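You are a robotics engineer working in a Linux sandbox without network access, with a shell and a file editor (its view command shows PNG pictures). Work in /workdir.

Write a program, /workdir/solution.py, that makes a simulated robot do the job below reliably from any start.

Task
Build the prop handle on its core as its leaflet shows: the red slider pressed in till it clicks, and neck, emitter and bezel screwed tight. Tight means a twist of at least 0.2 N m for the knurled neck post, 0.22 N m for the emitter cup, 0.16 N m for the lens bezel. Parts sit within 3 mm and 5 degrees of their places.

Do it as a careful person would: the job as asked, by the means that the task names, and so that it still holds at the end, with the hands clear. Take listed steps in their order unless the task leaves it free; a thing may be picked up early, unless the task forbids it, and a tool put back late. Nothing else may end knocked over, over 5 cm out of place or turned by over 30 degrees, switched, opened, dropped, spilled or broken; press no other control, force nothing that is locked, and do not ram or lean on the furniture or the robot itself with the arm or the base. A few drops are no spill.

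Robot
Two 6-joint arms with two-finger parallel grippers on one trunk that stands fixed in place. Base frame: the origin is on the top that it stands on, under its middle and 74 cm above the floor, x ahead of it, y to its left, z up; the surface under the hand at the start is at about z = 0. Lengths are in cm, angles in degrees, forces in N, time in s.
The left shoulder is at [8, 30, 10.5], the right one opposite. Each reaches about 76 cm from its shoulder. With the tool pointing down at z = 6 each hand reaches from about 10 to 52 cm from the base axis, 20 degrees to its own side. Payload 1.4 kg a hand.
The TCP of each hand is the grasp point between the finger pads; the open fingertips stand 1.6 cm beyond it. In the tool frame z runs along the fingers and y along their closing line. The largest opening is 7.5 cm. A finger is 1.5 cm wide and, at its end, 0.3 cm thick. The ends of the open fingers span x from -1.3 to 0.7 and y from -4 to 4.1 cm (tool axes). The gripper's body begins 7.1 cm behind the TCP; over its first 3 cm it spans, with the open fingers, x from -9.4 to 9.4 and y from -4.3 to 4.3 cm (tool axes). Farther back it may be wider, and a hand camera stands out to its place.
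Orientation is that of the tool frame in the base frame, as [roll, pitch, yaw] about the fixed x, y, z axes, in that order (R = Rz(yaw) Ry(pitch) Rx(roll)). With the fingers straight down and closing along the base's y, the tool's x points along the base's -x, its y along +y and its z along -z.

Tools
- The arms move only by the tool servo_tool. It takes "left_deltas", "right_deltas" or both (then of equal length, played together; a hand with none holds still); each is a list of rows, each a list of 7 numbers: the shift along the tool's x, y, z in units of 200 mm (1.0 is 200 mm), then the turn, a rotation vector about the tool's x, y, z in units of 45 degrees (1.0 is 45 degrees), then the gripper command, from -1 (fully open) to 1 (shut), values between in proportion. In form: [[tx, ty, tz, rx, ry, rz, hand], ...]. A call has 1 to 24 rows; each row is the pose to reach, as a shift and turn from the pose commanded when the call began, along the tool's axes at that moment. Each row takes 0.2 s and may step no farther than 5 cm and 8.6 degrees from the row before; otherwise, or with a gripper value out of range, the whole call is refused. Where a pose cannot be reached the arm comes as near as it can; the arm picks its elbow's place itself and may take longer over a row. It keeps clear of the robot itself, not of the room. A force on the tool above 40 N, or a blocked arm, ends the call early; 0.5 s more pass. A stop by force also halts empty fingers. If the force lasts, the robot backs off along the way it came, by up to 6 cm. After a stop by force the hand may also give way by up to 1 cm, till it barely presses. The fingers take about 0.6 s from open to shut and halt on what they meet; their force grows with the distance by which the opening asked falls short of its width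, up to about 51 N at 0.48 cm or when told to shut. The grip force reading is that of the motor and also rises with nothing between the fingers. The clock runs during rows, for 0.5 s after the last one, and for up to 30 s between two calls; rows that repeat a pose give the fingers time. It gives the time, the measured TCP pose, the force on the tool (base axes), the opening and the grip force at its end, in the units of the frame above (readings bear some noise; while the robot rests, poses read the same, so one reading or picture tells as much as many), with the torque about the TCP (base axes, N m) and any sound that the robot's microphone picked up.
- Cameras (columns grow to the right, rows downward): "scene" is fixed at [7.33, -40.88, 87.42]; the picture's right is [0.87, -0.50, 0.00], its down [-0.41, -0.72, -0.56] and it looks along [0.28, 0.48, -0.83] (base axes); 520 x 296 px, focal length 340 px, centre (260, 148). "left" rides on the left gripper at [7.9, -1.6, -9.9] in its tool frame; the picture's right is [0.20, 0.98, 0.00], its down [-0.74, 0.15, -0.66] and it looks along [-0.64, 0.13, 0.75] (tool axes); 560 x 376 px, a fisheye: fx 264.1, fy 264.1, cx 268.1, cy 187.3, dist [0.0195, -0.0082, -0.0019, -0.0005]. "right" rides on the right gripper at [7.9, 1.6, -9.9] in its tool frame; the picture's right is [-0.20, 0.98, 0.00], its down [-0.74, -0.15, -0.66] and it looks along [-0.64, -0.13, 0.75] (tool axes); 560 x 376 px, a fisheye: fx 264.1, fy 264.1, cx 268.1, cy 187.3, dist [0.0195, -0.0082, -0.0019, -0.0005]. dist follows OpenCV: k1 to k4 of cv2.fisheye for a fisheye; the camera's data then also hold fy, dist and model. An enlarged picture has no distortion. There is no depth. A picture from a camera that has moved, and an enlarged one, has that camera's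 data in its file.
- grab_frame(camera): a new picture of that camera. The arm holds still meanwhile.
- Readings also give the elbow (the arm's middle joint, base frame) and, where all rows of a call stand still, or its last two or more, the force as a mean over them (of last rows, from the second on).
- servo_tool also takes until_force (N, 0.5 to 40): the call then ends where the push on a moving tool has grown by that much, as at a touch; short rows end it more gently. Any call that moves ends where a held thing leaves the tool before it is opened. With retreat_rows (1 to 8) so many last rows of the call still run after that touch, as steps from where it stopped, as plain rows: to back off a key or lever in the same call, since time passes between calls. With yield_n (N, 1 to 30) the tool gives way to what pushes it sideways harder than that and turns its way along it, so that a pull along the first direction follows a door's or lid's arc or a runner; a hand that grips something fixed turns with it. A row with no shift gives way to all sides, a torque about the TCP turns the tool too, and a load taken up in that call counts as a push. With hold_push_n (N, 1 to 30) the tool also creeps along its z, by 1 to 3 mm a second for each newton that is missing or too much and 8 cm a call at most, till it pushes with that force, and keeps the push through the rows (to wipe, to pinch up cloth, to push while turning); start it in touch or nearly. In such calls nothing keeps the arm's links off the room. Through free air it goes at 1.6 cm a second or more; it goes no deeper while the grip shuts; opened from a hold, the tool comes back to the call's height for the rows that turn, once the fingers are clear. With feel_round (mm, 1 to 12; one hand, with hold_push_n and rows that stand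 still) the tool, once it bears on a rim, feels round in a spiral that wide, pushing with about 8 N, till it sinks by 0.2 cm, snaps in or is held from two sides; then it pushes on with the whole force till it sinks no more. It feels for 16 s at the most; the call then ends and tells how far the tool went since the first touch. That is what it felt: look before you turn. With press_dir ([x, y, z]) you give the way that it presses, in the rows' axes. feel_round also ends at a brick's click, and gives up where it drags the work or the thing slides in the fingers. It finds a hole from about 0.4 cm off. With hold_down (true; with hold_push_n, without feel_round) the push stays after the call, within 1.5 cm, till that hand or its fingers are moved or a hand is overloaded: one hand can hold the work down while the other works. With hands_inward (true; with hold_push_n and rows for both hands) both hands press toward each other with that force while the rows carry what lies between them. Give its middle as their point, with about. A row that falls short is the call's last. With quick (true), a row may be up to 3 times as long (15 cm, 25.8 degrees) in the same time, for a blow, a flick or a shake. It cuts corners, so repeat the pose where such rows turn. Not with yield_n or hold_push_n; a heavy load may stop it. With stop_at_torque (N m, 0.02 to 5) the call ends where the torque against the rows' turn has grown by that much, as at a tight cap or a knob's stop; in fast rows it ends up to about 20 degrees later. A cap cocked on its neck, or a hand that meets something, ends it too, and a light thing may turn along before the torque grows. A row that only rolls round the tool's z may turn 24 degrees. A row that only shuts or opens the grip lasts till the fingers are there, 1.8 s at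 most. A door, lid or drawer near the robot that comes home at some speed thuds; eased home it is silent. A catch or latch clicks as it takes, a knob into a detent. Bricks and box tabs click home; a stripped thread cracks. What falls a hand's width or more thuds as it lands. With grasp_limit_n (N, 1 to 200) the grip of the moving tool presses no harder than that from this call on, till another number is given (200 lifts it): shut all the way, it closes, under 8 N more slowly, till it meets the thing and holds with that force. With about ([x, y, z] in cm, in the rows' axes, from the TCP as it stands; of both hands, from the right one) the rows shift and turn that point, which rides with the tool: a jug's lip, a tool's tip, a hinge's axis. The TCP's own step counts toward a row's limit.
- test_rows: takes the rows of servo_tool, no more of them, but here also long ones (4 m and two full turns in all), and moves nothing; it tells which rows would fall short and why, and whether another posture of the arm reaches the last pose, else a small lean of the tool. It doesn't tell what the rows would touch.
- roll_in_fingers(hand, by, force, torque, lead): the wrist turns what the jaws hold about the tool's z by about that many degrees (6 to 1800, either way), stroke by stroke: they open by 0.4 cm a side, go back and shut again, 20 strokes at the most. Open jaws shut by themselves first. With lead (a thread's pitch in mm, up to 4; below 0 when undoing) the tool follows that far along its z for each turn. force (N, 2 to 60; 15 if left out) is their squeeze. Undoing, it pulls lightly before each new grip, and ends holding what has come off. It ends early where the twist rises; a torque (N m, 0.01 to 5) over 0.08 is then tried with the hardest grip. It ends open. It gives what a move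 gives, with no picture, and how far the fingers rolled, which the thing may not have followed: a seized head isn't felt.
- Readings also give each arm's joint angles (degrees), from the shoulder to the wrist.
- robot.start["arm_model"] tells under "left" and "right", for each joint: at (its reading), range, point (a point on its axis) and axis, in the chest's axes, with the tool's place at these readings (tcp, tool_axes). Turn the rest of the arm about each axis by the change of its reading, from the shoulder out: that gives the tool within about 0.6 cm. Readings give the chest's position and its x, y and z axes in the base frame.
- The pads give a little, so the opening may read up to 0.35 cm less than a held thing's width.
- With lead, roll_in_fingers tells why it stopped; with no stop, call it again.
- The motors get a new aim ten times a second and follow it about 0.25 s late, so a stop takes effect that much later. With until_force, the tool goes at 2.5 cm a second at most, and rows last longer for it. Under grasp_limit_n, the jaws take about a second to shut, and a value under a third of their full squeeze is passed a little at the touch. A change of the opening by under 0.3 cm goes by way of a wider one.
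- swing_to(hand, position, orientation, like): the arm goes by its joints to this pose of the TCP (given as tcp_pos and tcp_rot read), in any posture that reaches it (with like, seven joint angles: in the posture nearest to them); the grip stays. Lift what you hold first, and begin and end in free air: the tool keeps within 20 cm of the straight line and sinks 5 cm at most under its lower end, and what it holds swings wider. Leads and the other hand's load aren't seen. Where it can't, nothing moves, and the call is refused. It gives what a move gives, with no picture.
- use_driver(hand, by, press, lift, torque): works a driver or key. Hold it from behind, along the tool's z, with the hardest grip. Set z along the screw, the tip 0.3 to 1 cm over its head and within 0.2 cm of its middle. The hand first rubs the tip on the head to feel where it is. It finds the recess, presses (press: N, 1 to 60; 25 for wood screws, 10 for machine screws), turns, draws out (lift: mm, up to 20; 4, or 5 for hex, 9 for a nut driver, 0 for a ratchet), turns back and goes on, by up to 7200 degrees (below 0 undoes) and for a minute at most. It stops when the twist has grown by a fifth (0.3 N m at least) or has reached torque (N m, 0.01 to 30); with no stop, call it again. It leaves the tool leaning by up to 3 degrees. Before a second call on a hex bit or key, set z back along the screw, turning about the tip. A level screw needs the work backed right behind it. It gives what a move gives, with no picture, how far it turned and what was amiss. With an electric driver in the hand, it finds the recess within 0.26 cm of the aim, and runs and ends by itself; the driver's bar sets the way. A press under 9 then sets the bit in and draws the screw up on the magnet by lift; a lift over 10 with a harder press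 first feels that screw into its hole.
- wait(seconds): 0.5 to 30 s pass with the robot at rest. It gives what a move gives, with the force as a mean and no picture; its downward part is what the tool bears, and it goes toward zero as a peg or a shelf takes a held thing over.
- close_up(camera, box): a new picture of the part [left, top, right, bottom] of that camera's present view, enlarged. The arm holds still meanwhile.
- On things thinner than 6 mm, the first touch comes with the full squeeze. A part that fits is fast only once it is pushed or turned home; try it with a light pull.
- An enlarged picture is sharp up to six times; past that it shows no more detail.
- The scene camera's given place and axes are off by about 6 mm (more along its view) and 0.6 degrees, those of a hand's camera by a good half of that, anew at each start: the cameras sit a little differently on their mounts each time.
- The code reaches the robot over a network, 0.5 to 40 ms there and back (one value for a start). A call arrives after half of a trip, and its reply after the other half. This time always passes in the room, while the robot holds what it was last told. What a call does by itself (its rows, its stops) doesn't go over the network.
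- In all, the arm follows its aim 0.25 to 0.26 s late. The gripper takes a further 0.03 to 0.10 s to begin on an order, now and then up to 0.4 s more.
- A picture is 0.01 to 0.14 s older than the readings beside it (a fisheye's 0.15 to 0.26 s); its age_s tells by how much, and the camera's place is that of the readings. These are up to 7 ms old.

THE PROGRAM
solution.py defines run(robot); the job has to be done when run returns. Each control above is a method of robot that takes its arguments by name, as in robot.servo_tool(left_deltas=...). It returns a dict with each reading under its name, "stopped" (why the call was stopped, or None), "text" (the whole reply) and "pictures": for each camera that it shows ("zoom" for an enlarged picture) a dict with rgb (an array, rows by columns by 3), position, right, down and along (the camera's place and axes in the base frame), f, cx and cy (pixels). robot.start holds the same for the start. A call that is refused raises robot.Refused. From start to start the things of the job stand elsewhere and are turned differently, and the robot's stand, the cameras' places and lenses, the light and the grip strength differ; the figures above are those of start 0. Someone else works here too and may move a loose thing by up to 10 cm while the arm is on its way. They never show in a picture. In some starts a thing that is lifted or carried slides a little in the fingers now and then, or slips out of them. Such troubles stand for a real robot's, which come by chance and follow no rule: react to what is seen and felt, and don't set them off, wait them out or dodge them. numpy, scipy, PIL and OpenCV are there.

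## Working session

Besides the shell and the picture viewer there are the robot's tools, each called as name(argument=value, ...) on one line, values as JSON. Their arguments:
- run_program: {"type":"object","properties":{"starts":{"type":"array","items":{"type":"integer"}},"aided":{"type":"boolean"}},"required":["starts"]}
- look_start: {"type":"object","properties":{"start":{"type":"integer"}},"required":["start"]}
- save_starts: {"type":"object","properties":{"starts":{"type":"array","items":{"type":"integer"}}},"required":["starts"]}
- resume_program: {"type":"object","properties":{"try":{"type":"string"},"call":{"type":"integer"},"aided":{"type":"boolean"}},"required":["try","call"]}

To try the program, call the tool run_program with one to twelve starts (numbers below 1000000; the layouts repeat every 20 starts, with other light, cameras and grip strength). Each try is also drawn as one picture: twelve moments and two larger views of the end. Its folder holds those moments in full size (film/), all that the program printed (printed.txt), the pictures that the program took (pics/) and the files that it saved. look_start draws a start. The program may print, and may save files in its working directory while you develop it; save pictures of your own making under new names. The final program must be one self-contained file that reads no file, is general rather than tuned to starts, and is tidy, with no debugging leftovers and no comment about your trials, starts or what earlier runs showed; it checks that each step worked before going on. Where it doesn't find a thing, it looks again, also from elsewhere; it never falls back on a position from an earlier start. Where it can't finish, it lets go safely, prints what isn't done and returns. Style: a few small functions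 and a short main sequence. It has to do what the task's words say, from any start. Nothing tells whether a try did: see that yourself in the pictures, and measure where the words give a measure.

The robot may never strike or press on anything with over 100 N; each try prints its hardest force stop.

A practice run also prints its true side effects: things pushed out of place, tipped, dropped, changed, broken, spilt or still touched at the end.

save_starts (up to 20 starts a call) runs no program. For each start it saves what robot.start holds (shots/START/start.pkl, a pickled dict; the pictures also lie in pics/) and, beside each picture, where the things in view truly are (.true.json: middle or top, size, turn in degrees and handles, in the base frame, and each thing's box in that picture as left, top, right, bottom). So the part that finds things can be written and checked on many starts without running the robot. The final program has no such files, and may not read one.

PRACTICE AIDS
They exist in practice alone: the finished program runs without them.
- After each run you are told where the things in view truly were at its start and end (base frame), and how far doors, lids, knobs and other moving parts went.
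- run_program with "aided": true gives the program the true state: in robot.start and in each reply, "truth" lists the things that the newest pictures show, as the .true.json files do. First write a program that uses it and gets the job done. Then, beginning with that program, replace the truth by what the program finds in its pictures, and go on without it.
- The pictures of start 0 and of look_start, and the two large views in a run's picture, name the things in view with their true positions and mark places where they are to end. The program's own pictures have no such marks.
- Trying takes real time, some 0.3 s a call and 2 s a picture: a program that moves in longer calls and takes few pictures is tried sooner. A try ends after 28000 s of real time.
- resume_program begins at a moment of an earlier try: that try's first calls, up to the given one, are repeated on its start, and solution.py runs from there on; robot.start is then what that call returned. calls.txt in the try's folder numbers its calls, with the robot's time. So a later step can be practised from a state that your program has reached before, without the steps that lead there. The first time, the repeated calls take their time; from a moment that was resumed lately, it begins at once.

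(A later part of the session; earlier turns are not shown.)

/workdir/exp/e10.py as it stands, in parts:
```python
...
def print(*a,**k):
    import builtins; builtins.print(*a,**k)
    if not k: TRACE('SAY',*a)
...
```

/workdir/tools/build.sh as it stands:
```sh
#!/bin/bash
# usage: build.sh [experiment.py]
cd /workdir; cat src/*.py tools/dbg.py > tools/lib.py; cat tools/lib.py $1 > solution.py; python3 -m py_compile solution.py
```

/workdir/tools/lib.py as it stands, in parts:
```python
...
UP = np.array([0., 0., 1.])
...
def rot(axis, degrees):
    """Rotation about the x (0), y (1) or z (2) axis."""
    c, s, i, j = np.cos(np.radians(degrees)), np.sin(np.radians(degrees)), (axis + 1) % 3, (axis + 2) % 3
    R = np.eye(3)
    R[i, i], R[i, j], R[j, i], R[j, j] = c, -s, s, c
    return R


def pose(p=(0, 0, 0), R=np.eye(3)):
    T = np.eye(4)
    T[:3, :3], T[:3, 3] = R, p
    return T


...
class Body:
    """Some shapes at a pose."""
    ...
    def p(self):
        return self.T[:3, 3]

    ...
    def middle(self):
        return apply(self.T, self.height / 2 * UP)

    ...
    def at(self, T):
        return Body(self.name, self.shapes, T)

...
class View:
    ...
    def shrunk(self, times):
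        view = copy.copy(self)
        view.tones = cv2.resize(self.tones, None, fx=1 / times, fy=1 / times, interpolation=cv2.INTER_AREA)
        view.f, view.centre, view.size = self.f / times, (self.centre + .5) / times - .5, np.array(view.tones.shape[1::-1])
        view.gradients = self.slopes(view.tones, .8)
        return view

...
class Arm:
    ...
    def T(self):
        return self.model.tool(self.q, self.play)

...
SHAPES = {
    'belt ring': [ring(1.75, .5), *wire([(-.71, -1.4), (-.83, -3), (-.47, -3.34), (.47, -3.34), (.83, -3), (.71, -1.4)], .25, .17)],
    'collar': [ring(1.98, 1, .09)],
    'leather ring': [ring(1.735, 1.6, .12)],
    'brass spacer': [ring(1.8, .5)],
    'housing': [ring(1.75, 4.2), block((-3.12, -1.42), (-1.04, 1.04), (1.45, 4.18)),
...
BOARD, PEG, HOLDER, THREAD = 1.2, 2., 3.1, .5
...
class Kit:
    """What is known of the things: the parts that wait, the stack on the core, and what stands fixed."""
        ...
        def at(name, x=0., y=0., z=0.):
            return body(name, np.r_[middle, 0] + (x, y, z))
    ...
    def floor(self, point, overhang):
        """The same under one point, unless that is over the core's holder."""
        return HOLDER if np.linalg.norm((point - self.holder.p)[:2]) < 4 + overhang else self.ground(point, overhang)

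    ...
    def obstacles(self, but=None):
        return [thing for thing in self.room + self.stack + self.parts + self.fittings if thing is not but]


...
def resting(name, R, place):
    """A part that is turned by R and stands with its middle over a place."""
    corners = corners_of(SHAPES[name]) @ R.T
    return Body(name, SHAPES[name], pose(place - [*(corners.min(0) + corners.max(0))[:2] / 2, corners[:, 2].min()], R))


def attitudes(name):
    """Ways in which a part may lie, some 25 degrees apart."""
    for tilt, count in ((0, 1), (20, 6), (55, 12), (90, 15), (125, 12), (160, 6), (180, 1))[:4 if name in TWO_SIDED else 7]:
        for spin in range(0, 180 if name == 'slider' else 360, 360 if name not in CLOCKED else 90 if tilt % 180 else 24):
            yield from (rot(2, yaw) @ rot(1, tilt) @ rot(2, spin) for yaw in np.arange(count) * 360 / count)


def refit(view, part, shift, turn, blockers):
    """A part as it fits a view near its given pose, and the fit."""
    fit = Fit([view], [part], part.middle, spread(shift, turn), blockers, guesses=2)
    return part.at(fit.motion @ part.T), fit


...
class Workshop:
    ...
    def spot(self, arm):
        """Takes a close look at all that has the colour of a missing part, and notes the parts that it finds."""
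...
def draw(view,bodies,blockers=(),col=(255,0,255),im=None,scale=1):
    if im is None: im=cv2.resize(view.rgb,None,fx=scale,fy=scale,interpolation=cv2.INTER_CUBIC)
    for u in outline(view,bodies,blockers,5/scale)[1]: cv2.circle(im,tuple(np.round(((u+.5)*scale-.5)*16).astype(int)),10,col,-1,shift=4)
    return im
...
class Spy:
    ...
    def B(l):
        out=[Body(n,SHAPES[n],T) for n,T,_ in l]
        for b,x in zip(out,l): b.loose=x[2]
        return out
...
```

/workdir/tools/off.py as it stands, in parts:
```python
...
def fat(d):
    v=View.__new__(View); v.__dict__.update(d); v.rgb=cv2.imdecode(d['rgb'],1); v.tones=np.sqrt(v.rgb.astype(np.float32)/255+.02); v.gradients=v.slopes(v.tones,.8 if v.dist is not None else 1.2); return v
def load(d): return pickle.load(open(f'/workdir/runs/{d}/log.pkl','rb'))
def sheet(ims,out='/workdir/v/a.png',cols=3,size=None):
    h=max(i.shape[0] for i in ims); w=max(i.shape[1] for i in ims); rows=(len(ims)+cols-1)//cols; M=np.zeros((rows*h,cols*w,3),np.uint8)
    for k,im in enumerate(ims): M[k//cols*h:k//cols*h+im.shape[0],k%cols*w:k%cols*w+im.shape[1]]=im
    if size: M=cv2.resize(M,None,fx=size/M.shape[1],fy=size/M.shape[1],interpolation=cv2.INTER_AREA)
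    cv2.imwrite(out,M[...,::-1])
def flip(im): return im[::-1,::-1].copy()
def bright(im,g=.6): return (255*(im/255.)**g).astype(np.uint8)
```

```bash
cd /workdir; cat tools/dbg.py tools/mk.py tools/rec.py exp/e10.py; nproc; free -g
```

```text
# ======== development hooks
import pickle, time, os
np.set_printoptions(precision=2,suppress=True,linewidth=200)
LOG=[]; NFIT=[0]; TAG=['']; NCALL=[0]
def draw(view,bodies,blockers=(),col=(255,0,255),im=None,scale=1):
    if im is None: im=cv2.resize(view.rgb,None,fx=scale,fy=scale,interpolation=cv2.INTER_CUBIC)
    for u in outline(view,bodies,blockers,5/scale)[1]: cv2.circle(im,tuple(np.round(((u+.5)*scale-.5)*16).astype(int)),10,col,-1,shift=4)
    return im
def slim(v):
    w=copy.copy(v); w.rgb=cv2.imencode('.png',v.rgb)[1]; w.tones=w.gradients=None; return w.__dict__
def bslim(bs): return [(b.name,b.T.copy()) for b in bs if hasattr(b,'name')]
_init=Fit.__init__
def _fit(self,views,bodies,origin,C,blockers=(),*a,**k):
    t=time.process_time(); _init(self,views,bodies,origin,C,blockers,*a,**k)
    if OFFLINE: return
    os.makedirs('fits',exist_ok=True); n=NFIT[0]; NFIT[0]+=1
    ims=[draw(v,self.moved(self.x),blockers) for v in views]; h=max(i.shape[0] for i in ims)
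    im=np.hstack([np.pad(i if i.shape[0]==296 else i[::-1,::-1],((0,h-i.shape[0]),(0,0),(0,0))) for i in ims])[...,::-1].copy()
    name=bodies[0].name if len(bodies)==1 else f'{len(bodies)} bodies'
    cv2.putText(im,f'{n} c{NCALL[0]} {TAG[0]} {name} s={self.score:.2f}',(3,14),0,.5,(0,255,255),1); cv2.imwrite(f'fits/{n:03d}.jpg',im)
    pickle.dump(dict(views=[slim(v) for v in views],bodies=bslim(bodies),origin=origin,C=C,blockers=bslim(blockers),x=self.x,score=self.score),open(f'fits/{n:03d}.pkl','wb'))
    TRACE(f'fit {n} {name} s={self.score:.2f} x={self.x[:3]} {np.degrees(self.x[3:])} cpu {time.process_time()-t:.1f}')
Fit.__init__=_fit
OFFLINE=False
def TRACE(*a):
    with open('trace.txt','a') as f: print(f'[{NCALL[0]}]',*a,file=f)
def say(*a): print(*a); TRACE(*a)
class Spy:
    def __init__(s,robot): s.robot=robot; s.start=robot.start; s.Refused=robot.Refused; s.last=robot.start; s.truth={}
    def __getattr__(s,k):
        f=getattr(s.robot,k)
        def g(**kw):
            NCALL[0]+=1; r=f(**kw)
            if r.get('truth'): s.truth=r['truth']
            if 'time' in r and 'left_tcp_pos' in r:
                s.last=r; n='left' if 'left_deltas' in kw or kw.get('hand')=='left' else 'right'
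                extra=[l for l in r['text'].split('\n') if not l.startswith(('left_','right_','time','chest')) and 'joints allow' not in l]
                TRACE(k,n[0],len(kw.get(n+'_deltas',())),{a:b for a,b in kw.items() if 'deltas' not in a} or '','t',r['time'],'p',r[n+'_tcp_pos'],'F',r[n+'_contact_force'],'M',r[n+'_moment'],'gap',r[n+'_finger_gap'],r[n+'_finger_force'],'|',r['stopped'] or '',' '.join(extra)[:400])
            return r
        return g
def save(): pickle.dump(LOG,open('log.pkl','wb'))
import base64,zlib
def truth(robot,name,near):
    ts=robot.truth; ts=ts['things'] if isinstance(ts,dict) and 'things' in ts else ts
    ts=[t for t in ts if name.split()[0] in t['name'] and not (name=='lens' and 'bezel' in t['name'])]
    if ts: t=min(ts,key=lambda t:np.linalg.norm(np.array(t['centre'])-near)); return (t['centre'],t['yaw'],t['tilt'])
def wrap(cls,name,after=None,before=None):
    f=getattr(cls,name)
    def g(self,*a,**k):
        b=before(self,*a,**k) if before else None
        t=time.process_time(); r=f(self,*a,**k)
        if after: after(self,r,b,time.process_time()-t,*a,**k)
        return r
    setattr(cls,name,g)
def _meas(w,r,b,dt,arm,point,doubt):
    P=arm.T@arm.load.T; x=twist_between(b,P); tr=truth(w.robot,arm.load.name,point)
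    TRACE('MEASURE',arm.load.name,'seen',r,'change',x[:3],np.degrees(x[3:]),'at',P[:3,3]-w.kit.stack[0].p,'tilt',round(angle(P[:3,2],UP),1),tr or '')
wrap(Workshop,'measure',_meas,lambda w,arm,*a:arm.T@arm.load.T)
wrap(Workshop,'plan',lambda w,r,b,dt,part,*a:TRACE('NOPLAN',part.name,part.p,round(dt,1)) if r is None else TRACE('CHOOSE',part.name,r[0].name,'heading',round(heading_of(part.T@r[1])),'lean',round(180-angle(r[1][:3,2],UP)),'cpu',round(dt,1)))
wrap(Workshop,'travel',lambda w,r,b,dt,arm,goal,**k:TRACE('TRAVEL',arm.name,goal[:3,3],round(heading_of(goal)),'cpu',round(dt,1)))
wrap(Workshop,'lead_down',lambda w,r,b,dt,arm,seat,*a:TRACE('DOWN',arm.load.name,(arm.T@arm.load.T)[:3,3]-seat[:3,3],a))
wrap(Workshop,'check_seat',lambda w,r,b,dt,arm,**k:TRACE('SEAT',w.kit.stack[-1].name,round(heading_of(w.kit.stack[-1].T),1),truth(w.robot,w.kit.stack[-1].name,w.kit.stack[-1].p) or ''))
wrap(Workshop,'set_down',lambda w,r,b,dt,arm:TRACE('SETDOWN',arm.T[:3,3],'cpu',round(dt,1)))
wrap(Workshop,'pick',None,lambda w,arm,part,g:TRACE('PICK',part.name,arm.name,part.middle,'tilt',round(part.tilt),'heading',round(heading_of(part.T@g)),'slant',round(angle((part.T@g)[:3,2],-UP)),'lean',round(180-angle(g[:3,2],UP))))
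def things(w,eye,point,keys,r=7):
    eye.look(point,r); ts=w.robot.truth; ts=ts['things'] if isinstance(ts,dict) and 'things' in ts else ts
    TRACE('TRUTH',[(t['name'],t['centre'],t['yaw'],t['tilt']) for t in ts if any(k in t['name'] for k in keys)])
_rec=recognise
def recognise(view,name,spot,kit,blockers,guess=None):
    global OFFLINE
    was,OFFLINE=OFFLINE,True; t=time.process_time(); p=_rec(view,name,spot,kit,blockers,guess); OFFLINE=was
    if not was:
        os.makedirs('rec',exist_ok=True); pickle.dump(dict(view=slim(view),name=name,spot=spot,K=kit.board.p[:2],parts=bslim([q for q in kit.parts if q is not guess]),guess=guess and guess.T,blockers=bslim(blockers),stack=bslim(kit.stack)),open(f'rec/{NCALL[0]:04d}.pkl','wb'))
        cv2.imwrite(f'rec/{NCALL[0]:04d}.jpg',draw(view,[p] if p else [body('peg',spot-2*UP)],blockers)[::-1,::-1,::-1])
        TRACE('RECOGNISE',name,spot,p and (p.middle,round(angle(p.T[:3,2],UP))),'cpu',round(time.process_time()-t,1))
    return p
wrap(Arm,'servo',lambda a,r,b,dt,commands,**k:LOG.append(dict(n=NCALL[0],side=a.side,cmd=inverse(commands[-1],a.side),q=a.q,F=a.force,M=a.moment,stopped=r['stopped'],opt=k,T=a.T,gap=a.gap)))
def dump(w,extra=None):
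    B=lambda bs:[(b.name,b.T,b.loose) for b in bs]
    d=dict(K=w.kit.board.p[:2],parts=B(w.kit.parts),stack=B(w.kit.stack),n=NCALL[0],extra=extra,worker=w.arms.index(w.worker),arms=[])
    for a in w.arms:
        e={k:v for k,v in a.__dict__.items() if k not in('robot','fisheye','model','load')}
        e['fish']={k:v for k,v in a.fisheye.__dict__.items() if k not in('rgb','tones','gradients')}; e['model']=a.model.__dict__; d['arms'].append(e)
    os.makedirs('ck',exist_ok=True); pickle.dump(d,open(f'ck/{NCALL[0]:04d}_{extra}.pkl','wb'))
def undump(robot,d):
    def B(l):
        out=[Body(n,SHAPES[n],T) for n,T,_ in l]
        for b,x in zip(out,l): b.loose=x[2]
        return out
    arms=[]
    for e in d['arms']:
        a=Arm.__new__(Arm); a.__dict__.update(e); a.robot=robot; a.fisheye=View.__new__(View); a.fisheye.__dict__.update(e['fish'])
        a.model=Calibration.__new__(Calibration); a.model.__dict__.update(e['model']); a.load=None; arms.append(a)
    global Arm_
    init=Arm.__init__; it=iter(arms); Arm.__init__=lambda s,*a:s.__dict__.update(next(it).__dict__); w=Workshop(robot); Arm.__init__=init
    w.kit=Kit(d['K']); w.kit.parts,w.kit.stack=B(d['parts']),B(d['stack']); NCALL[0]=d['n']; w.worker=w.arms[d['worker']]
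    return w
#!/usr/bin/env python3
# usage: mk.py [ck=RUN:part] [python config...]
import sys,glob,base64,zlib,subprocess
cfg=[]
for a in sys.argv[1:]:
    if a.startswith('ck='):
        r,p=a[3:].split(':'); f=sorted(glob.glob(f'/workdir/runs/{r}/ck/*{p}*'))[0]; print(f)
        cfg.append('CK=%r'%base64.b64encode(zlib.compress(open(f,'rb').read())).decode())
    else: cfg.append(a)
open('/tmp/drv.py','w').write(open('/workdir/exp/e10.py').read().replace('#CONFIG','\n'.join(cfg)))
subprocess.run(['/workdir/tools/build.sh','/tmp/drv.py'])
import sys; sys.path.insert(0,'/workdir/tools')
from off import *
ims=[]
for a in sys.argv[1:]:
    d=pickle.load(open(a if a.endswith('pkl') else '/workdir/runs/%s_start%s/rec/%04d.pkl'%(*a.split('/')[:2],int(a.split('/')[2])),'rb')); v=fat(d['view']); kit=Kit(d['K']); B=lambda l:[Body(n,SHAPES[n],T) for n,T in l]
    kit.parts,kit.stack=B(d['parts']),B(d['stack']); t=time.time()
    p=recognise(v,d['name'],d['spot'],kit,[])
    f=p and Fit([v],[p],p.middle,spread(.02,.2),kit.obstacles())
    print(a,d['name'],d['spot'],p and (p.p,round(p.tilt),round(f.score,2),f.count),round(time.time()-t,1))
    ims.append(cv2.resize(flip(draw(v,[p] if p else [body('peg',d['spot']-2*UP)])),(330,330)))
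sheet(ims,cols=4)

import re
START=int((re.findall(r'start(\d+)',os.getcwd()) or [-1])[-1])
DROPS={}
CK=None; UPTO=20
#CONFIG
_run=run
def print(*a,**k):
    import builtins; builtins.print(*a,**k)
    if not k: TRACE('SAY',*a)
say=print
def run(robot):
    robot=Spy(robot); TRACE('cwd',os.getcwd(),START); drops=list(DROPS.get(START,())); rnd=np.random.default_rng(abs(START))
    wrap(Workshop,'tighten',lambda w,r,b,dt,a,*k:TRACE('TIGHT',r,k[-1]))
    def before(w,name,z): TAG[0]=name; TRACE('MOUNT',name,robot.last['time'],'cpu',round(time.process_time()),'wall',round(time.time()-T0)); dump(w,name.split()[0])
    def after(w,r,b,dt,name,z):
        if robot.truth and name in SCREWED: things(w,w.other(w.worker),w.kit.stack[0].p+(z-6)*UP,('belt','housing',name),14)
    T0=time.time(); wrap(Workshop,'mount',after,before)
    _travel=Workshop.travel
    def travel(w,arm,goal,**k):
        if arm.load and arm.load.name in drops:
            drops.remove(arm.load.name); way=route(arm,goal,w.around(arm),arm.load); arm.follow(way[:max(1,int(len(way)*rnd.uniform(.2,.75)))]); arm.grip(arm.gap+1); arm.grip(0)
            raise Trouble(f'test drop of the {arm.load.name} at {arm.T[:3,3]}')
        return _travel(w,arm,goal,**k)
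    Workshop.travel=travel
    try:
        if CK:
            w=undump(robot,pickle.loads(zlib.decompress(base64.b64decode(CK))))
            for step in LEAFLET[len(w.kit.stack)-1:UPTO]: w.mount(*step)
            for arm in w.arms: w.park(arm)
        else: _run(robot)
    except Exception:
        import traceback; say(traceback.format_exc()[-600:])
    robot.grab_frame(camera='scene'); TRACE('END',robot.last['time'],'cpu',round(time.process_time()),'wall',round(time.time()-T0))
2
               total        used        free      shared  buff/cache   available
Mem:               3           0           3           0           0           3
Swap:              0           0           0
```

```bash
cd /workdir; cat tools/off.py; cat tools/build.sh; ls runs/03[012]*/rec/*.pkl | wc -l; grep -h RECOGNISE runs/032_start49/trace.txt runs/032_start40/trace.txt; ls runs | tail -30
```

```text
import sys,glob; sys.path.insert(0,'/workdir/tools')
import lib; from lib import *; lib.OFFLINE=True
def fat(d):
    v=View.__new__(View); v.__dict__.update(d); v.rgb=cv2.imdecode(d['rgb'],1); v.tones=np.sqrt(v.rgb.astype(np.float32)/255+.02); v.gradients=v.slopes(v.tones,.8 if v.dist is not None else 1.2); return v
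def load(d): return pickle.load(open(f'/workdir/runs/{d}/log.pkl','rb'))
def sheet(ims,out='/workdir/v/a.png',cols=3,size=None):
    h=max(i.shape[0] for i in ims); w=max(i.shape[1] for i in ims); rows=(len(ims)+cols-1)//cols; M=np.zeros((rows*h,cols*w,3),np.uint8)
    for k,im in enumerate(ims): M[k//cols*h:k//cols*h+im.shape[0],k%cols*w:k%cols*w+im.shape[1]]=im
    if size: M=cv2.resize(M,None,fx=size/M.shape[1],fy=size/M.shape[1],interpolation=cv2.INTER_AREA)
    cv2.imwrite(out,M[...,::-1])
def flip(im): return im[::-1,::-1].copy()
def bright(im,g=.6): return (255*(im/255.)**g).astype(np.uint8)
#!/bin/bash
# usage: build.sh [experiment.py]
cd /workdir; cat src/*.py tools/dbg.py > tools/lib.py; cat tools/lib.py $1 > solution.py; python3 -m py_compile solution.py
114
[37] RECOGNISE lamp [ 35.4  -48.52   0.1 ] (array([ 34.21, -46.9 ,   1.19]), 90) cpu 7.7
[38] RECOGNISE lens [ 24.94 -37.68   1.3 ] (array([ 24.35, -36.88,   2.22]), 0) cpu 7.6
[48] RECOGNISE bezel [ 49.91 -16.19   1.3 ] (array([ 48.46, -16.89,   2.55]), 0) cpu 8.3
[772] RECOGNISE lamp [ 34.21 -46.9    1.19] (array([ 33.99, -46.79,   1.26]), 90) cpu 9.8
[789] RECOGNISE lamp [16.81  6.93  0.1 ] (array([16.43,  6.27,  1.22]), 90) cpu 8.7
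[795] RECOGNISE lamp [16.43  6.27  1.22] (array([16.41,  5.96,  1.38]), 89) cpu 8.5
[820] RECOGNISE lens [ 24.35 -36.88   2.22] (array([ 24.38, -37.01,   2.22]), 0) cpu 9.6
[909] RECOGNISE lens [17.45  3.76  0.1 ] (array([16.99,  3.33,  1.02]), 0) cpu 9.1
[915] RECOGNISE lens [16.99  3.33  1.02] (array([17.09,  3.08,  1.02]), 0) cpu 6.8
[1001] RECOGNISE lens [13.65 -3.92  0.1 ] (array([13.92, -3.36,  1.02]), 0) cpu 7.7
[1004] RECOGNISE lens [13.92 -3.36  1.02] (array([13.89, -3.43,  1.02]), 0) cpu 5.5
[1028] RECOGNISE lens [ 15.47 -32.02   0.1 ] (array([ 15.82, -30.43,   1.39]), 91) cpu 6.6
[1031] RECOGNISE lens [ 15.82 -30.43   1.39] (array([ 15.63, -30.39,   1.51]), 90) cpu 8.7
[1049] RECOGNISE lens [14.68 13.27  0.1 ] (array([14.5 , 12.28,  1.37]), 90) cpu 8.8
[1056] RECOGNISE lens [14.5  12.28  1.37] None cpu 7.1
[1059] RECOGNISE lens [15.41 11.54  0.1 ] None cpu 10.7
[1066] RECOGNISE lens [14.73 13.11  0.1 ] (array([14.52, 12.27,  1.32]), 90) cpu 8.8
[1074] RECOGNISE lens [14.52 12.27  1.32] (array([14.38, 12.34,  1.77]), 92) cpu 9.8
[1165] RECOGNISE lens [17.2  -9.79  0.1 ] (array([17.01, -9.24,  1.02]), 0) cpu 8.5
[1171] RECOGNISE lens [17.01 -9.24  1.02] (array([16.83, -9.05,  1.02]), 0) cpu 6.9
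[1251] RECOGNISE lens [17.55  3.88  0.1 ] (array([17.1 ,  3.38,  1.02]), 0) cpu 7.8
[1258] RECOGNISE lens [17.1   3.38  1.02] (array([17.32,  3.09,  1.02]), 0) cpu 7.7
[1353] RECOGNISE lens [17.29 -3.88  0.1 ] (array([16.93, -3.07,  1.02]), 0) cpu 7.0
[1360] RECOGNISE lens [16.93 -3.07  1.02] (array([16.85, -3.02,  1.02]), 0) cpu 7.5
[1446] RECOGNISE lens [17.21  3.61  0.1 ] (array([17.  ,  3.03,  1.02]), 0) cpu 10.7
[1453] RECOGNISE lens [17.    3.03  1.02] (array([17.15,  2.89,  1.02]), 0) cpu 9.2
[37] RECOGNISE bezel [ 18.77 -20.42   0.1 ] (array([ 18.32, -20.13,   1.35]), 0) cpu 9.4
[38] RECOGNISE lens [48.26  0.31  1.3 ] (array([46.94, -0.34,  2.22]), 0) cpu 8.0
[43] RECOGNISE lamp [ 53.46 -22.     1.3 ] (array([ 51.48, -22.13,   2.34]), 0) cpu 8.4
[720] RECOGNISE lamp [ 51.48 -22.13   2.34] (array([ 51.48, -22.16,   2.34]), 0) cpu 8.6
[753] RECOGNISE lens [46.94 -0.34  2.22] (array([46.67, -0.68,  2.22]), 0) cpu 11.2
[765] RECOGNISE lens [46.67 -0.68  2.22] (array([47.03,  0.22,  3.38]), 21) cpu 9.5
[771] RECOGNISE lens [47.03  0.22  3.38] None cpu 10.1
[774] RECOGNISE lens [48.81 -9.63  1.3 ] (array([47.93, -8.67,  2.22]), 0) cpu 7.9
[780] RECOGNISE lens [47.93 -8.67  2.22] (array([47.82, -8.53,  2.22]), 0) cpu 9.9
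[816] RECOGNISE bezel [ 18.32 -20.13   1.35] (array([ 18.24, -20.37,   1.35]), 0) cpu 10.8
024_start34
026_start22
026_start23
026_start29
026_start33
027_start20
027_start22
027_start33
028_start20
028_start21
028_start23
028_start24
028_start25
028_start26
028_start27
028_start28
028_start30
028_start31
028_start32
028_start35
029_start20
030_start28
031_start44
031_start46
031_start49
031_start53
032_start40
032_start44
032_start49
032_start53
```

```bash
cd /workdir; export OMP_NUM_THREADS=1 OPENBLAS_NUM_THREADS=1; tools/build.sh exp/e10.py; cat > /tmp/s1.py <<'E'
import sys; sys.path.insert(0,'/workdir/tools')
from off import *
ims=[]
for r,n in [('032_start49',37),('032_start49',772),('032_start49',789),('032_start49',795),('032_start49',1028),('032_start49',1031),('032_start49',1049),('032_start49',1056),('032_start49',1059),('032_start49',1066),('032_start49',1074),('032_start40',765)]:
    d=pickle.load(open(f'/workdir/runs/{r}/rec/{n:04d}.pkl','rb')); v=fat(d['view']); print(r,n,v.rgb.shape,v.f,v.eye)
    im=cv2.resize(flip(bright(v.rgb,.75)),(350,350)); cv2.putText(im,f'{r} {n}',(3,14),0,.5,(255,255,0),1); ims.append(im)
sheet(ims,cols=4)
E
python3 /tmp/s1.py
```

```text
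032_start49 37 (560, 560, 3) 719.0 [ 12.33 -18.53  24.77]
032_start49 772 (560, 560, 3) 993.9 [ 31.2  -55.18  15.85]
032_start49 789 (560, 560, 3) 1432.6 [ 9.16 -6.3  23.  ]
032_start49 795 (560, 560, 3) 1013.2 [18.4   6.5  18.28]
032_start49 1028 (560, 560, 3) 1815.2 [25.75  9.14 23.05]
032_start49 1031 (560, 560, 3) 1018.6 [ 14.28 -22.09  16.59]
032_start49 1049 (560, 560, 3) 1450.7 [12.4  -2.07 22.99]
032_start49 1056 (560, 560, 3) 1024.0 [12.96 13.89 18.46]
032_start49 1059 (560, 560, 3) 1401.2 [ 5.96 22.51 22.83]
032_start49 1066 (560, 560, 3) 1418.5 [12.02 -1.37 23.24]
032_start49 1074 (560, 560, 3) 1035.1 [10.02 13.16 18.  ]
032_start40 765 (560, 560, 3) 759.4 [33.64 -3.3   8.84]
```

View /workdir/v/a.png

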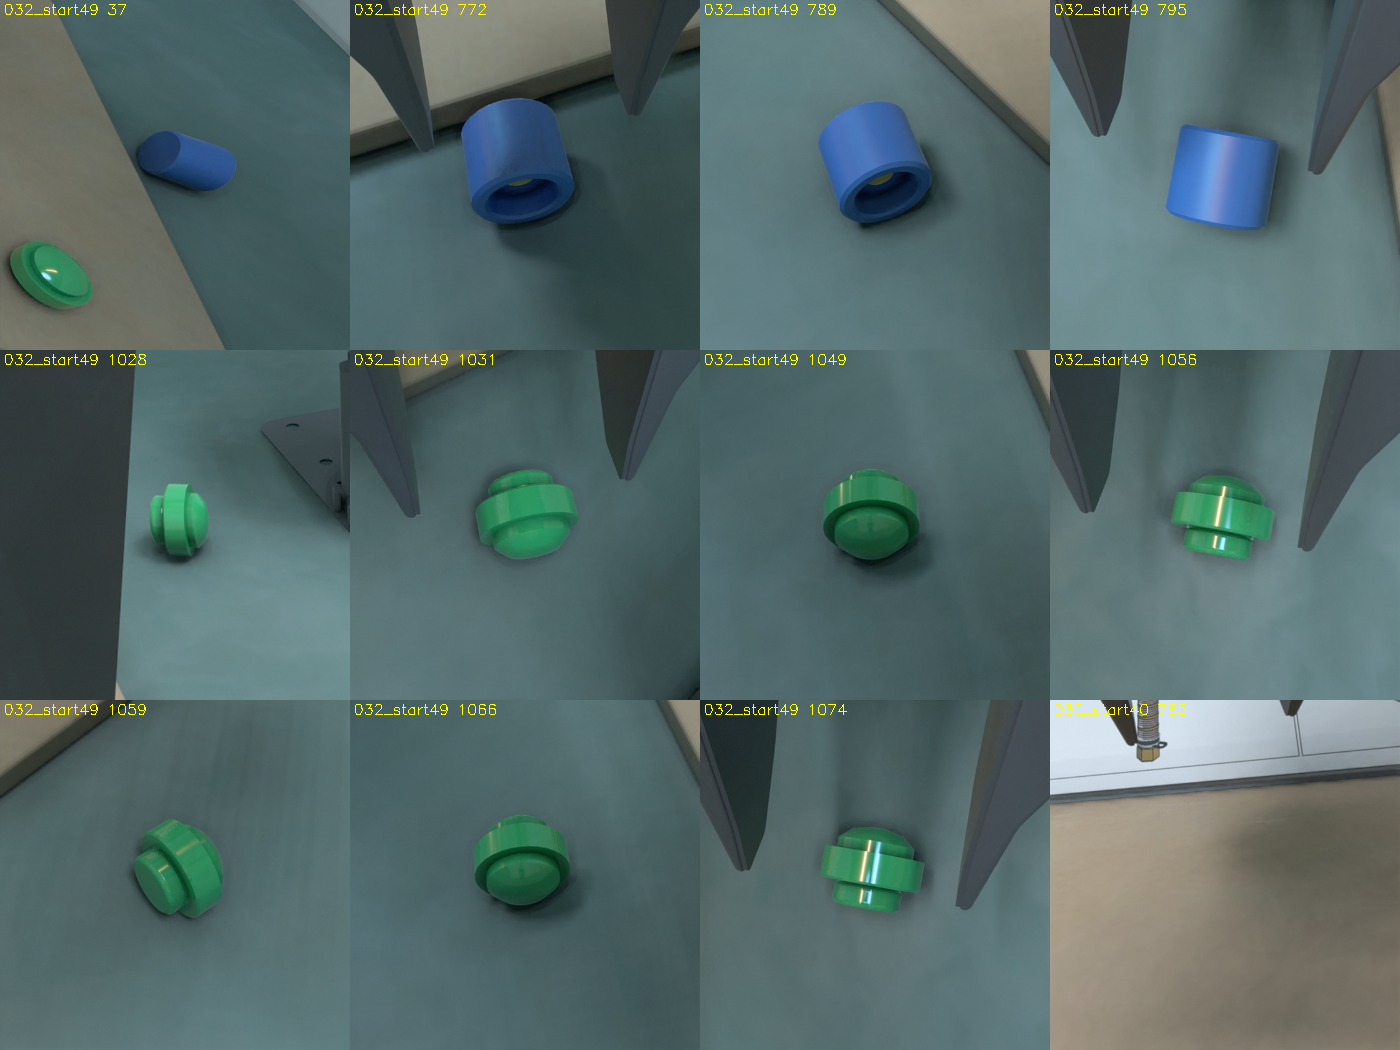

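```bash
cd /workdir; export OMP_NUM_THREADS=1 OPENBLAS_NUM_THREADS=1; cat > /tmp/s2.py <<'E'
import sys; sys.path.insert(0,'/workdir/tools')
from off import *
ims=[]
def twin(p): return p.at(p.T@pose(p.height*UP,rot(0,180)))
for r,n in [('032_start49',37),('032_start49',772),('032_start49',789),('032_start49',795),('032_start49',1028),('032_start49',1031),('032_start49',1049),('032_start49',1056),('032_start49',1059),('032_start49',1066),('032_start49',1074),('032_start40',765)]:
    d=pickle.load(open(f'/workdir/runs/{r}/rec/{n:04d}.pkl','rb')); view=fat(d['view']); kit=Kit(d['K']); B=lambda l:[Body(n,SHAPES[n],T) for n,T in l]
    kit.parts,kit.stack=B(d['parts']),B(d['stack']); name,spot=d['name'],d['spot']
    def evidence(trial):
        return trial[1].count * (trial[1].score - (.36 if trial[0].tilt < 30 else .42))
    slope, small, trials = (view.eye - spot) / (view.eye - spot)[2], view.shrunk(2.5), []
    blockers = [*kit.obstacles()]
    for R in attitudes(name):
        rise = resting(name, R, spot * [1, 1, 0]).middle[2]
        ground = kit.floor(spot + slope * (rise + BOARD / 2 - spot[2]), .5)
        part = resting(name, R, spot + slope * (rise + ground - spot[2]) - rise * UP)
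        trials.append(refit(small, part, [.7, .7, .4], 8, [other for other in blockers if other is not kit.board]))
    top=sorted(trials, key=evidence)[-6:][::-1]
    fine=[refit(view, part, .2, 3, blockers) for part, _ in top]
    best=max(fine,key=evidence); tw=refit(view,twin(best[0]),.2,3,blockers)
    S=lambda t:f'{t[0].tilt:.0f}/{t[1].score:.2f}/{t[1].count}/{evidence(t):.0f}'
    print(r,n,name,'coarse',*map(S,top)); print('    fine',*map(S,fine),'twin',S(tw))
    ims.append(cv2.resize(flip(draw(view,[best[0]])[110:450,110:450]),(350,350)))
sheet(ims,cols=4)
E
python3 /tmp/s2.py
```

```text
032_start49 37 lamp coarse 86/0.70/32/9 90/0.60/43/8 55/0.55/42/6 128/0.58/35/6 126/0.56/34/5 125/0.54/36/4
    fine 86/0.63/86/18 91/0.53/123/13 54/0.43/129/1 129/0.45/91/3 128/0.38/92/-4 126/0.50/93/8 twin 91/0.53/123/14
032_start49 772 lamp coarse 90/0.86/220/96 86/0.87/131/59 53/0.64/177/39 88/0.55/132/17 165/0.54/136/16 162/0.52/134/14
    fine 90/0.74/726/232 84/0.55/470/59 53/0.52/457/46 87/0.34/482/-38 169/0.35/502/-35 163/0.33/463/-44 twin 89/0.66/477/115
032_start49 789 lamp coarse 90/0.88/197/91 90/0.90/111/53 165/0.59/127/21 165/0.59/123/20 15/0.45/213/20 89/0.51/208/20
    fine 90/0.86/581/254 90/0.74/429/137 167/0.35/446/-32 164/0.34/432/-32 15/0.31/607/-33 91/0.33/609/-57 twin 90/0.74/429/137
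032_start49 795 lamp coarse 90/0.88/176/81 92/0.58/176/28 87/0.61/127/24 160/0.46/137/6 86/0.46/124/5 164/0.45/139/4
    fine 90/0.81/454/176 92/0.29/602/-81 91/0.77/476/165 161/0.26/516/-83 83/0.27/397/-60 164/0.25/519/-89 twin 91/0.73/475/149
032_start49 1028 lens coarse 91/0.76/99/33 83/0.53/101/11 89/0.46/143/5 23/0.35/100/-1 19/0.34/94/-2 56/0.40/107/-2
    fine 91/0.65/362/84 82/0.28/363/-50 89/0.45/360/9 21/0.20/356/-58 19/0.18/344/-63 59/0.21/322/-67 twin 90/0.42/358/1
032_start49 1031 lens coarse 90/0.75/206/68 90/0.74/206/67 126/0.55/198/26 91/0.53/204/22 19/0.45/187/16 49/0.48/191/12
    fine 90/0.70/534/151 90/0.70/534/151 127/0.42/502/-0 90/0.40/536/-9 20/0.23/467/-59 47/0.30/482/-60 twin 90/0.40/536/-10
032_start49 1049 lens coarse 90/0.75/192/64 4/0.49/180/23 23/0.45/196/17 18/0.45/187/16 62/0.48/182/11 94/0.48/172/10
    fine 90/0.76/494/170 4/0.33/452/-13 25/0.32/495/-21 16/0.34/472/-8 64/0.39/458/-15 96/0.39/426/-13 twin 90/0.44/462/11
032_start49 1056 lens coarse 88/0.68/214/57 89/0.47/207/10 27/0.39/192/6 166/0.45/172/6 13/0.39/178/5 124/0.44/178/3
    fine 87/0.43/542/7 89/0.38/532/-23 28/0.25/485/-55 165/0.22/447/-88 12/0.22/447/-61 124/0.29/451/-57 twin 93/0.33/530/-47
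032_start49 1059 lens coarse 84/0.52/197/19 89/0.51/191/17 24/0.45/183/17 64/0.51/187/17 50/0.51/192/16 91/0.49/198/14
    fine 83/0.36/503/-31 88/0.33/485/-45 24/0.25/453/-51 68/0.33/454/-43 48/0.28/472/-66 92/0.38/494/-19 twin 86/0.33/505/-45
032_start49 1066 lens coarse 90/0.78/193/70 86/0.55/185/25 7/0.49/178/23 24/0.45/190/17 94/0.48/169/10 12/0.41/184/10
    fine 90/0.78/486/177 87/0.42/453/-2 8/0.32/447/-20 25/0.28/485/-39 95/0.37/423/-23 12/0.28/462/-35 twin 90/0.48/461/26
032_start49 1074 lens coarse 90/0.75/196/65 92/0.51/219/20 15/0.38/186/4 20/0.38/180/4 20/0.38/195/3 126/0.44/185/3
    fine 92/0.44/559/14 91/0.34/512/-42 15/0.20/468/-75 20/0.24/466/-56 20/0.18/491/-87 126/0.22/473/-93 twin 91/0.31/506/-54
032_start40 765 lens coarse 21/0.37/145/1 159/0.31/153/-16 58/0.21/171/-36 57/0.20/180/-40 92/0.15/154/-42 21/0.13/182/-42
    fine 21/0.45/453/39 155/0.16/431/-112 59/0.09/414/-138 59/0.08/454/-153 94/0.09/385/-126 21/0.04/449/-145 twin 159/0.41/416/-3
```

View /workdir/v/a.png

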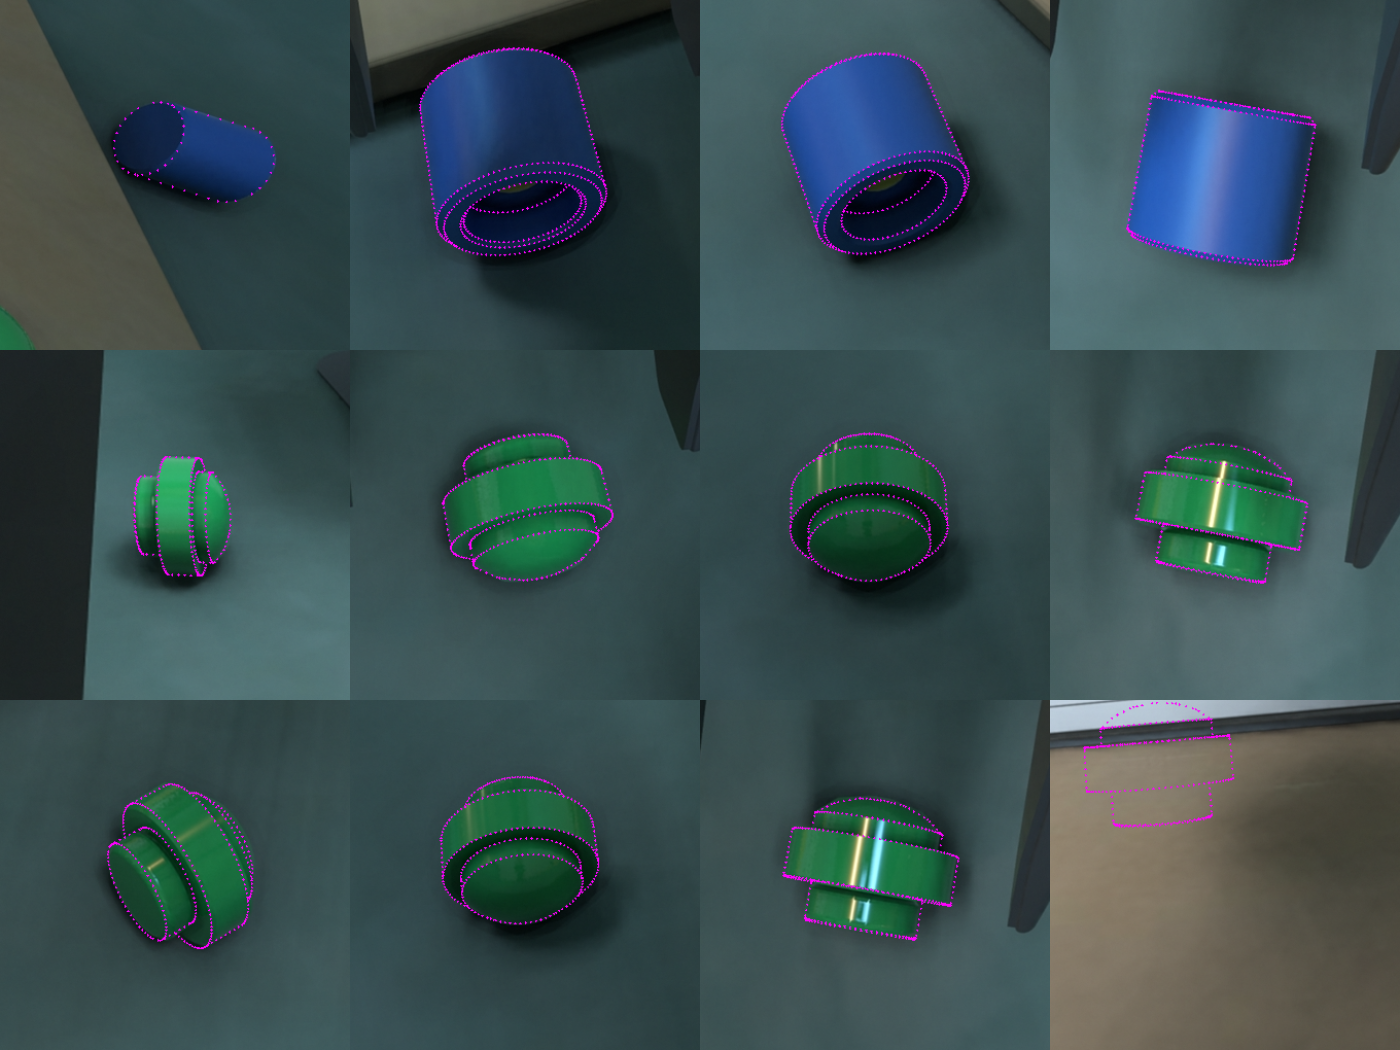

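```bash
cd /workdir; cat tools/opt2.py; cat > /tmp/s3.py <<'E'
import sys; sys.path.insert(0,'/workdir/tools')
from off import *
ims=[]
for r,n in [('032_start49',1028),('032_start49',1056),('032_start49',1074),('032_start49',1059)]:
    d=pickle.load(open(f'/workdir/runs/{r}/rec/{n:04d}.pkl','rb')); view=fat(d['view'])
    ims.append(cv2.resize(flip(bright(view.rgb,.7)[170:390,170:390]),(660,660),interpolation=cv2.INTER_CUBIC))
sheet(ims,cols=2)
E
python3 /tmp/s3.py
```

```text
import sys; sys.path.insert(0,'/workdir/tools')
from off import *
def make(b,a,c,h,b2,a2,top,f):
    return [Hull([(sx*x,sy*y,z) for x,y,z in ((b-c,a-c,f),(b,a,f+c),(b,a,h)) for sx in(-1,1) for sy in(-1,1)]), block((-b2,b2),(-a2,a2),(h,top))]
def B(l): return [Body(n,finger(s) if n=='finger' else SHAPES[n],T) for (n,T),s in zip(l,[-1,1]*99)]
data=[]
for r in sorted(glob.glob('/workdir/runs/0[23]*/fits')):
    fs=[]
    for f in sorted(glob.glob(r+'/*.pkl')):
        if os.path.getsize(f)<100: continue
        d=pickle.load(open(f,'rb'))
        if [n for n,_ in d['bodies']]==['slider'] and d['bodies'][0][1][2,3]>16.5: fs.append((int(f[-7:-4]),d))
    for (i,a),(j,b) in zip(fs,fs[1:]):
        if j==i+2 and np.allclose(a['origin'],b['origin']):
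            T=a['bodies'][0][1].copy(); 
            if angle(T[:3,2],UP)>3: continue
            data.append([[fat(a['views'][0]),fat(b['views'][0])],T,B(a['blockers'])[:4]+B(a['blockers'])[-1:],r[14:-5],i])
print(len(data))
def score(p,keep=False,search=False):
    sh=make(*p); out=[]
    for e in data:
        b=Body('slider',sh,e[1])
        if search: f=Fit(e[0],[b],b.middle,spread(.2,1.5),e[2]); x,s=f.x,f.score
        else:
            f=Fit.__new__(Fit); f.views,f.bodies,f.origin,f.blockers=e[0],[b],b.middle,e[2]; f.stiffness=np.linalg.inv(spread(.1,1.5))
            x,_,s,n=f.refine(np.zeros(6),(4,2.5),4)
        out.append(s)
        if keep: e[1]=twist(x,f.origin)@e[1]
    return np.mean(out) if not keep else np.array(out)
print(score([.35,.7,.001,2,.29,.69,3.57,0],True,True).round(2))
p=np.array([.33,.68,.08,2,.28,.67,3.57,0.0]); print(score(p,True,True).round(2)); best=score(p)
for step in (.03,.015,.01):
    for i in range(len(p)):
        if i==3: continue
        for sg in (1,-1):
            ok=False
            while True:
                q=p.copy(); q[i]+=sg*step; s=score(q) if q[2]>.005 else 0
                if s>best+.002: p,best,ok=q,s,True
                else: break
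            if ok: break
    score(p,True); best=score(p); print(step,round(best,3),p.round(3).tolist(),flush=True)
print(score(p,True).round(2),[e[3:] for e in data])
ims=[]
for e in data[::max(1,len(data)//6)][:6]:
    b=Body('slider',make(*p),e[1])
    for v in e[0]:
        v.rgb=bright(v.rgb); x=draw(v,[b],e[2],col=(0,255,0)); u=v.project(b.middle).astype(int); h=int(v.f*2.2/np.linalg.norm(b.middle-v.eye))
        ims.append(cv2.resize(flip(np.pad(x,((h,h),(h,h),(0,0)))[u[1]:u[1]+2*h,u[0]:u[0]+2*h]),(400,400),interpolation=cv2.INTER_CUBIC))
sheet(ims,cols=4)
```

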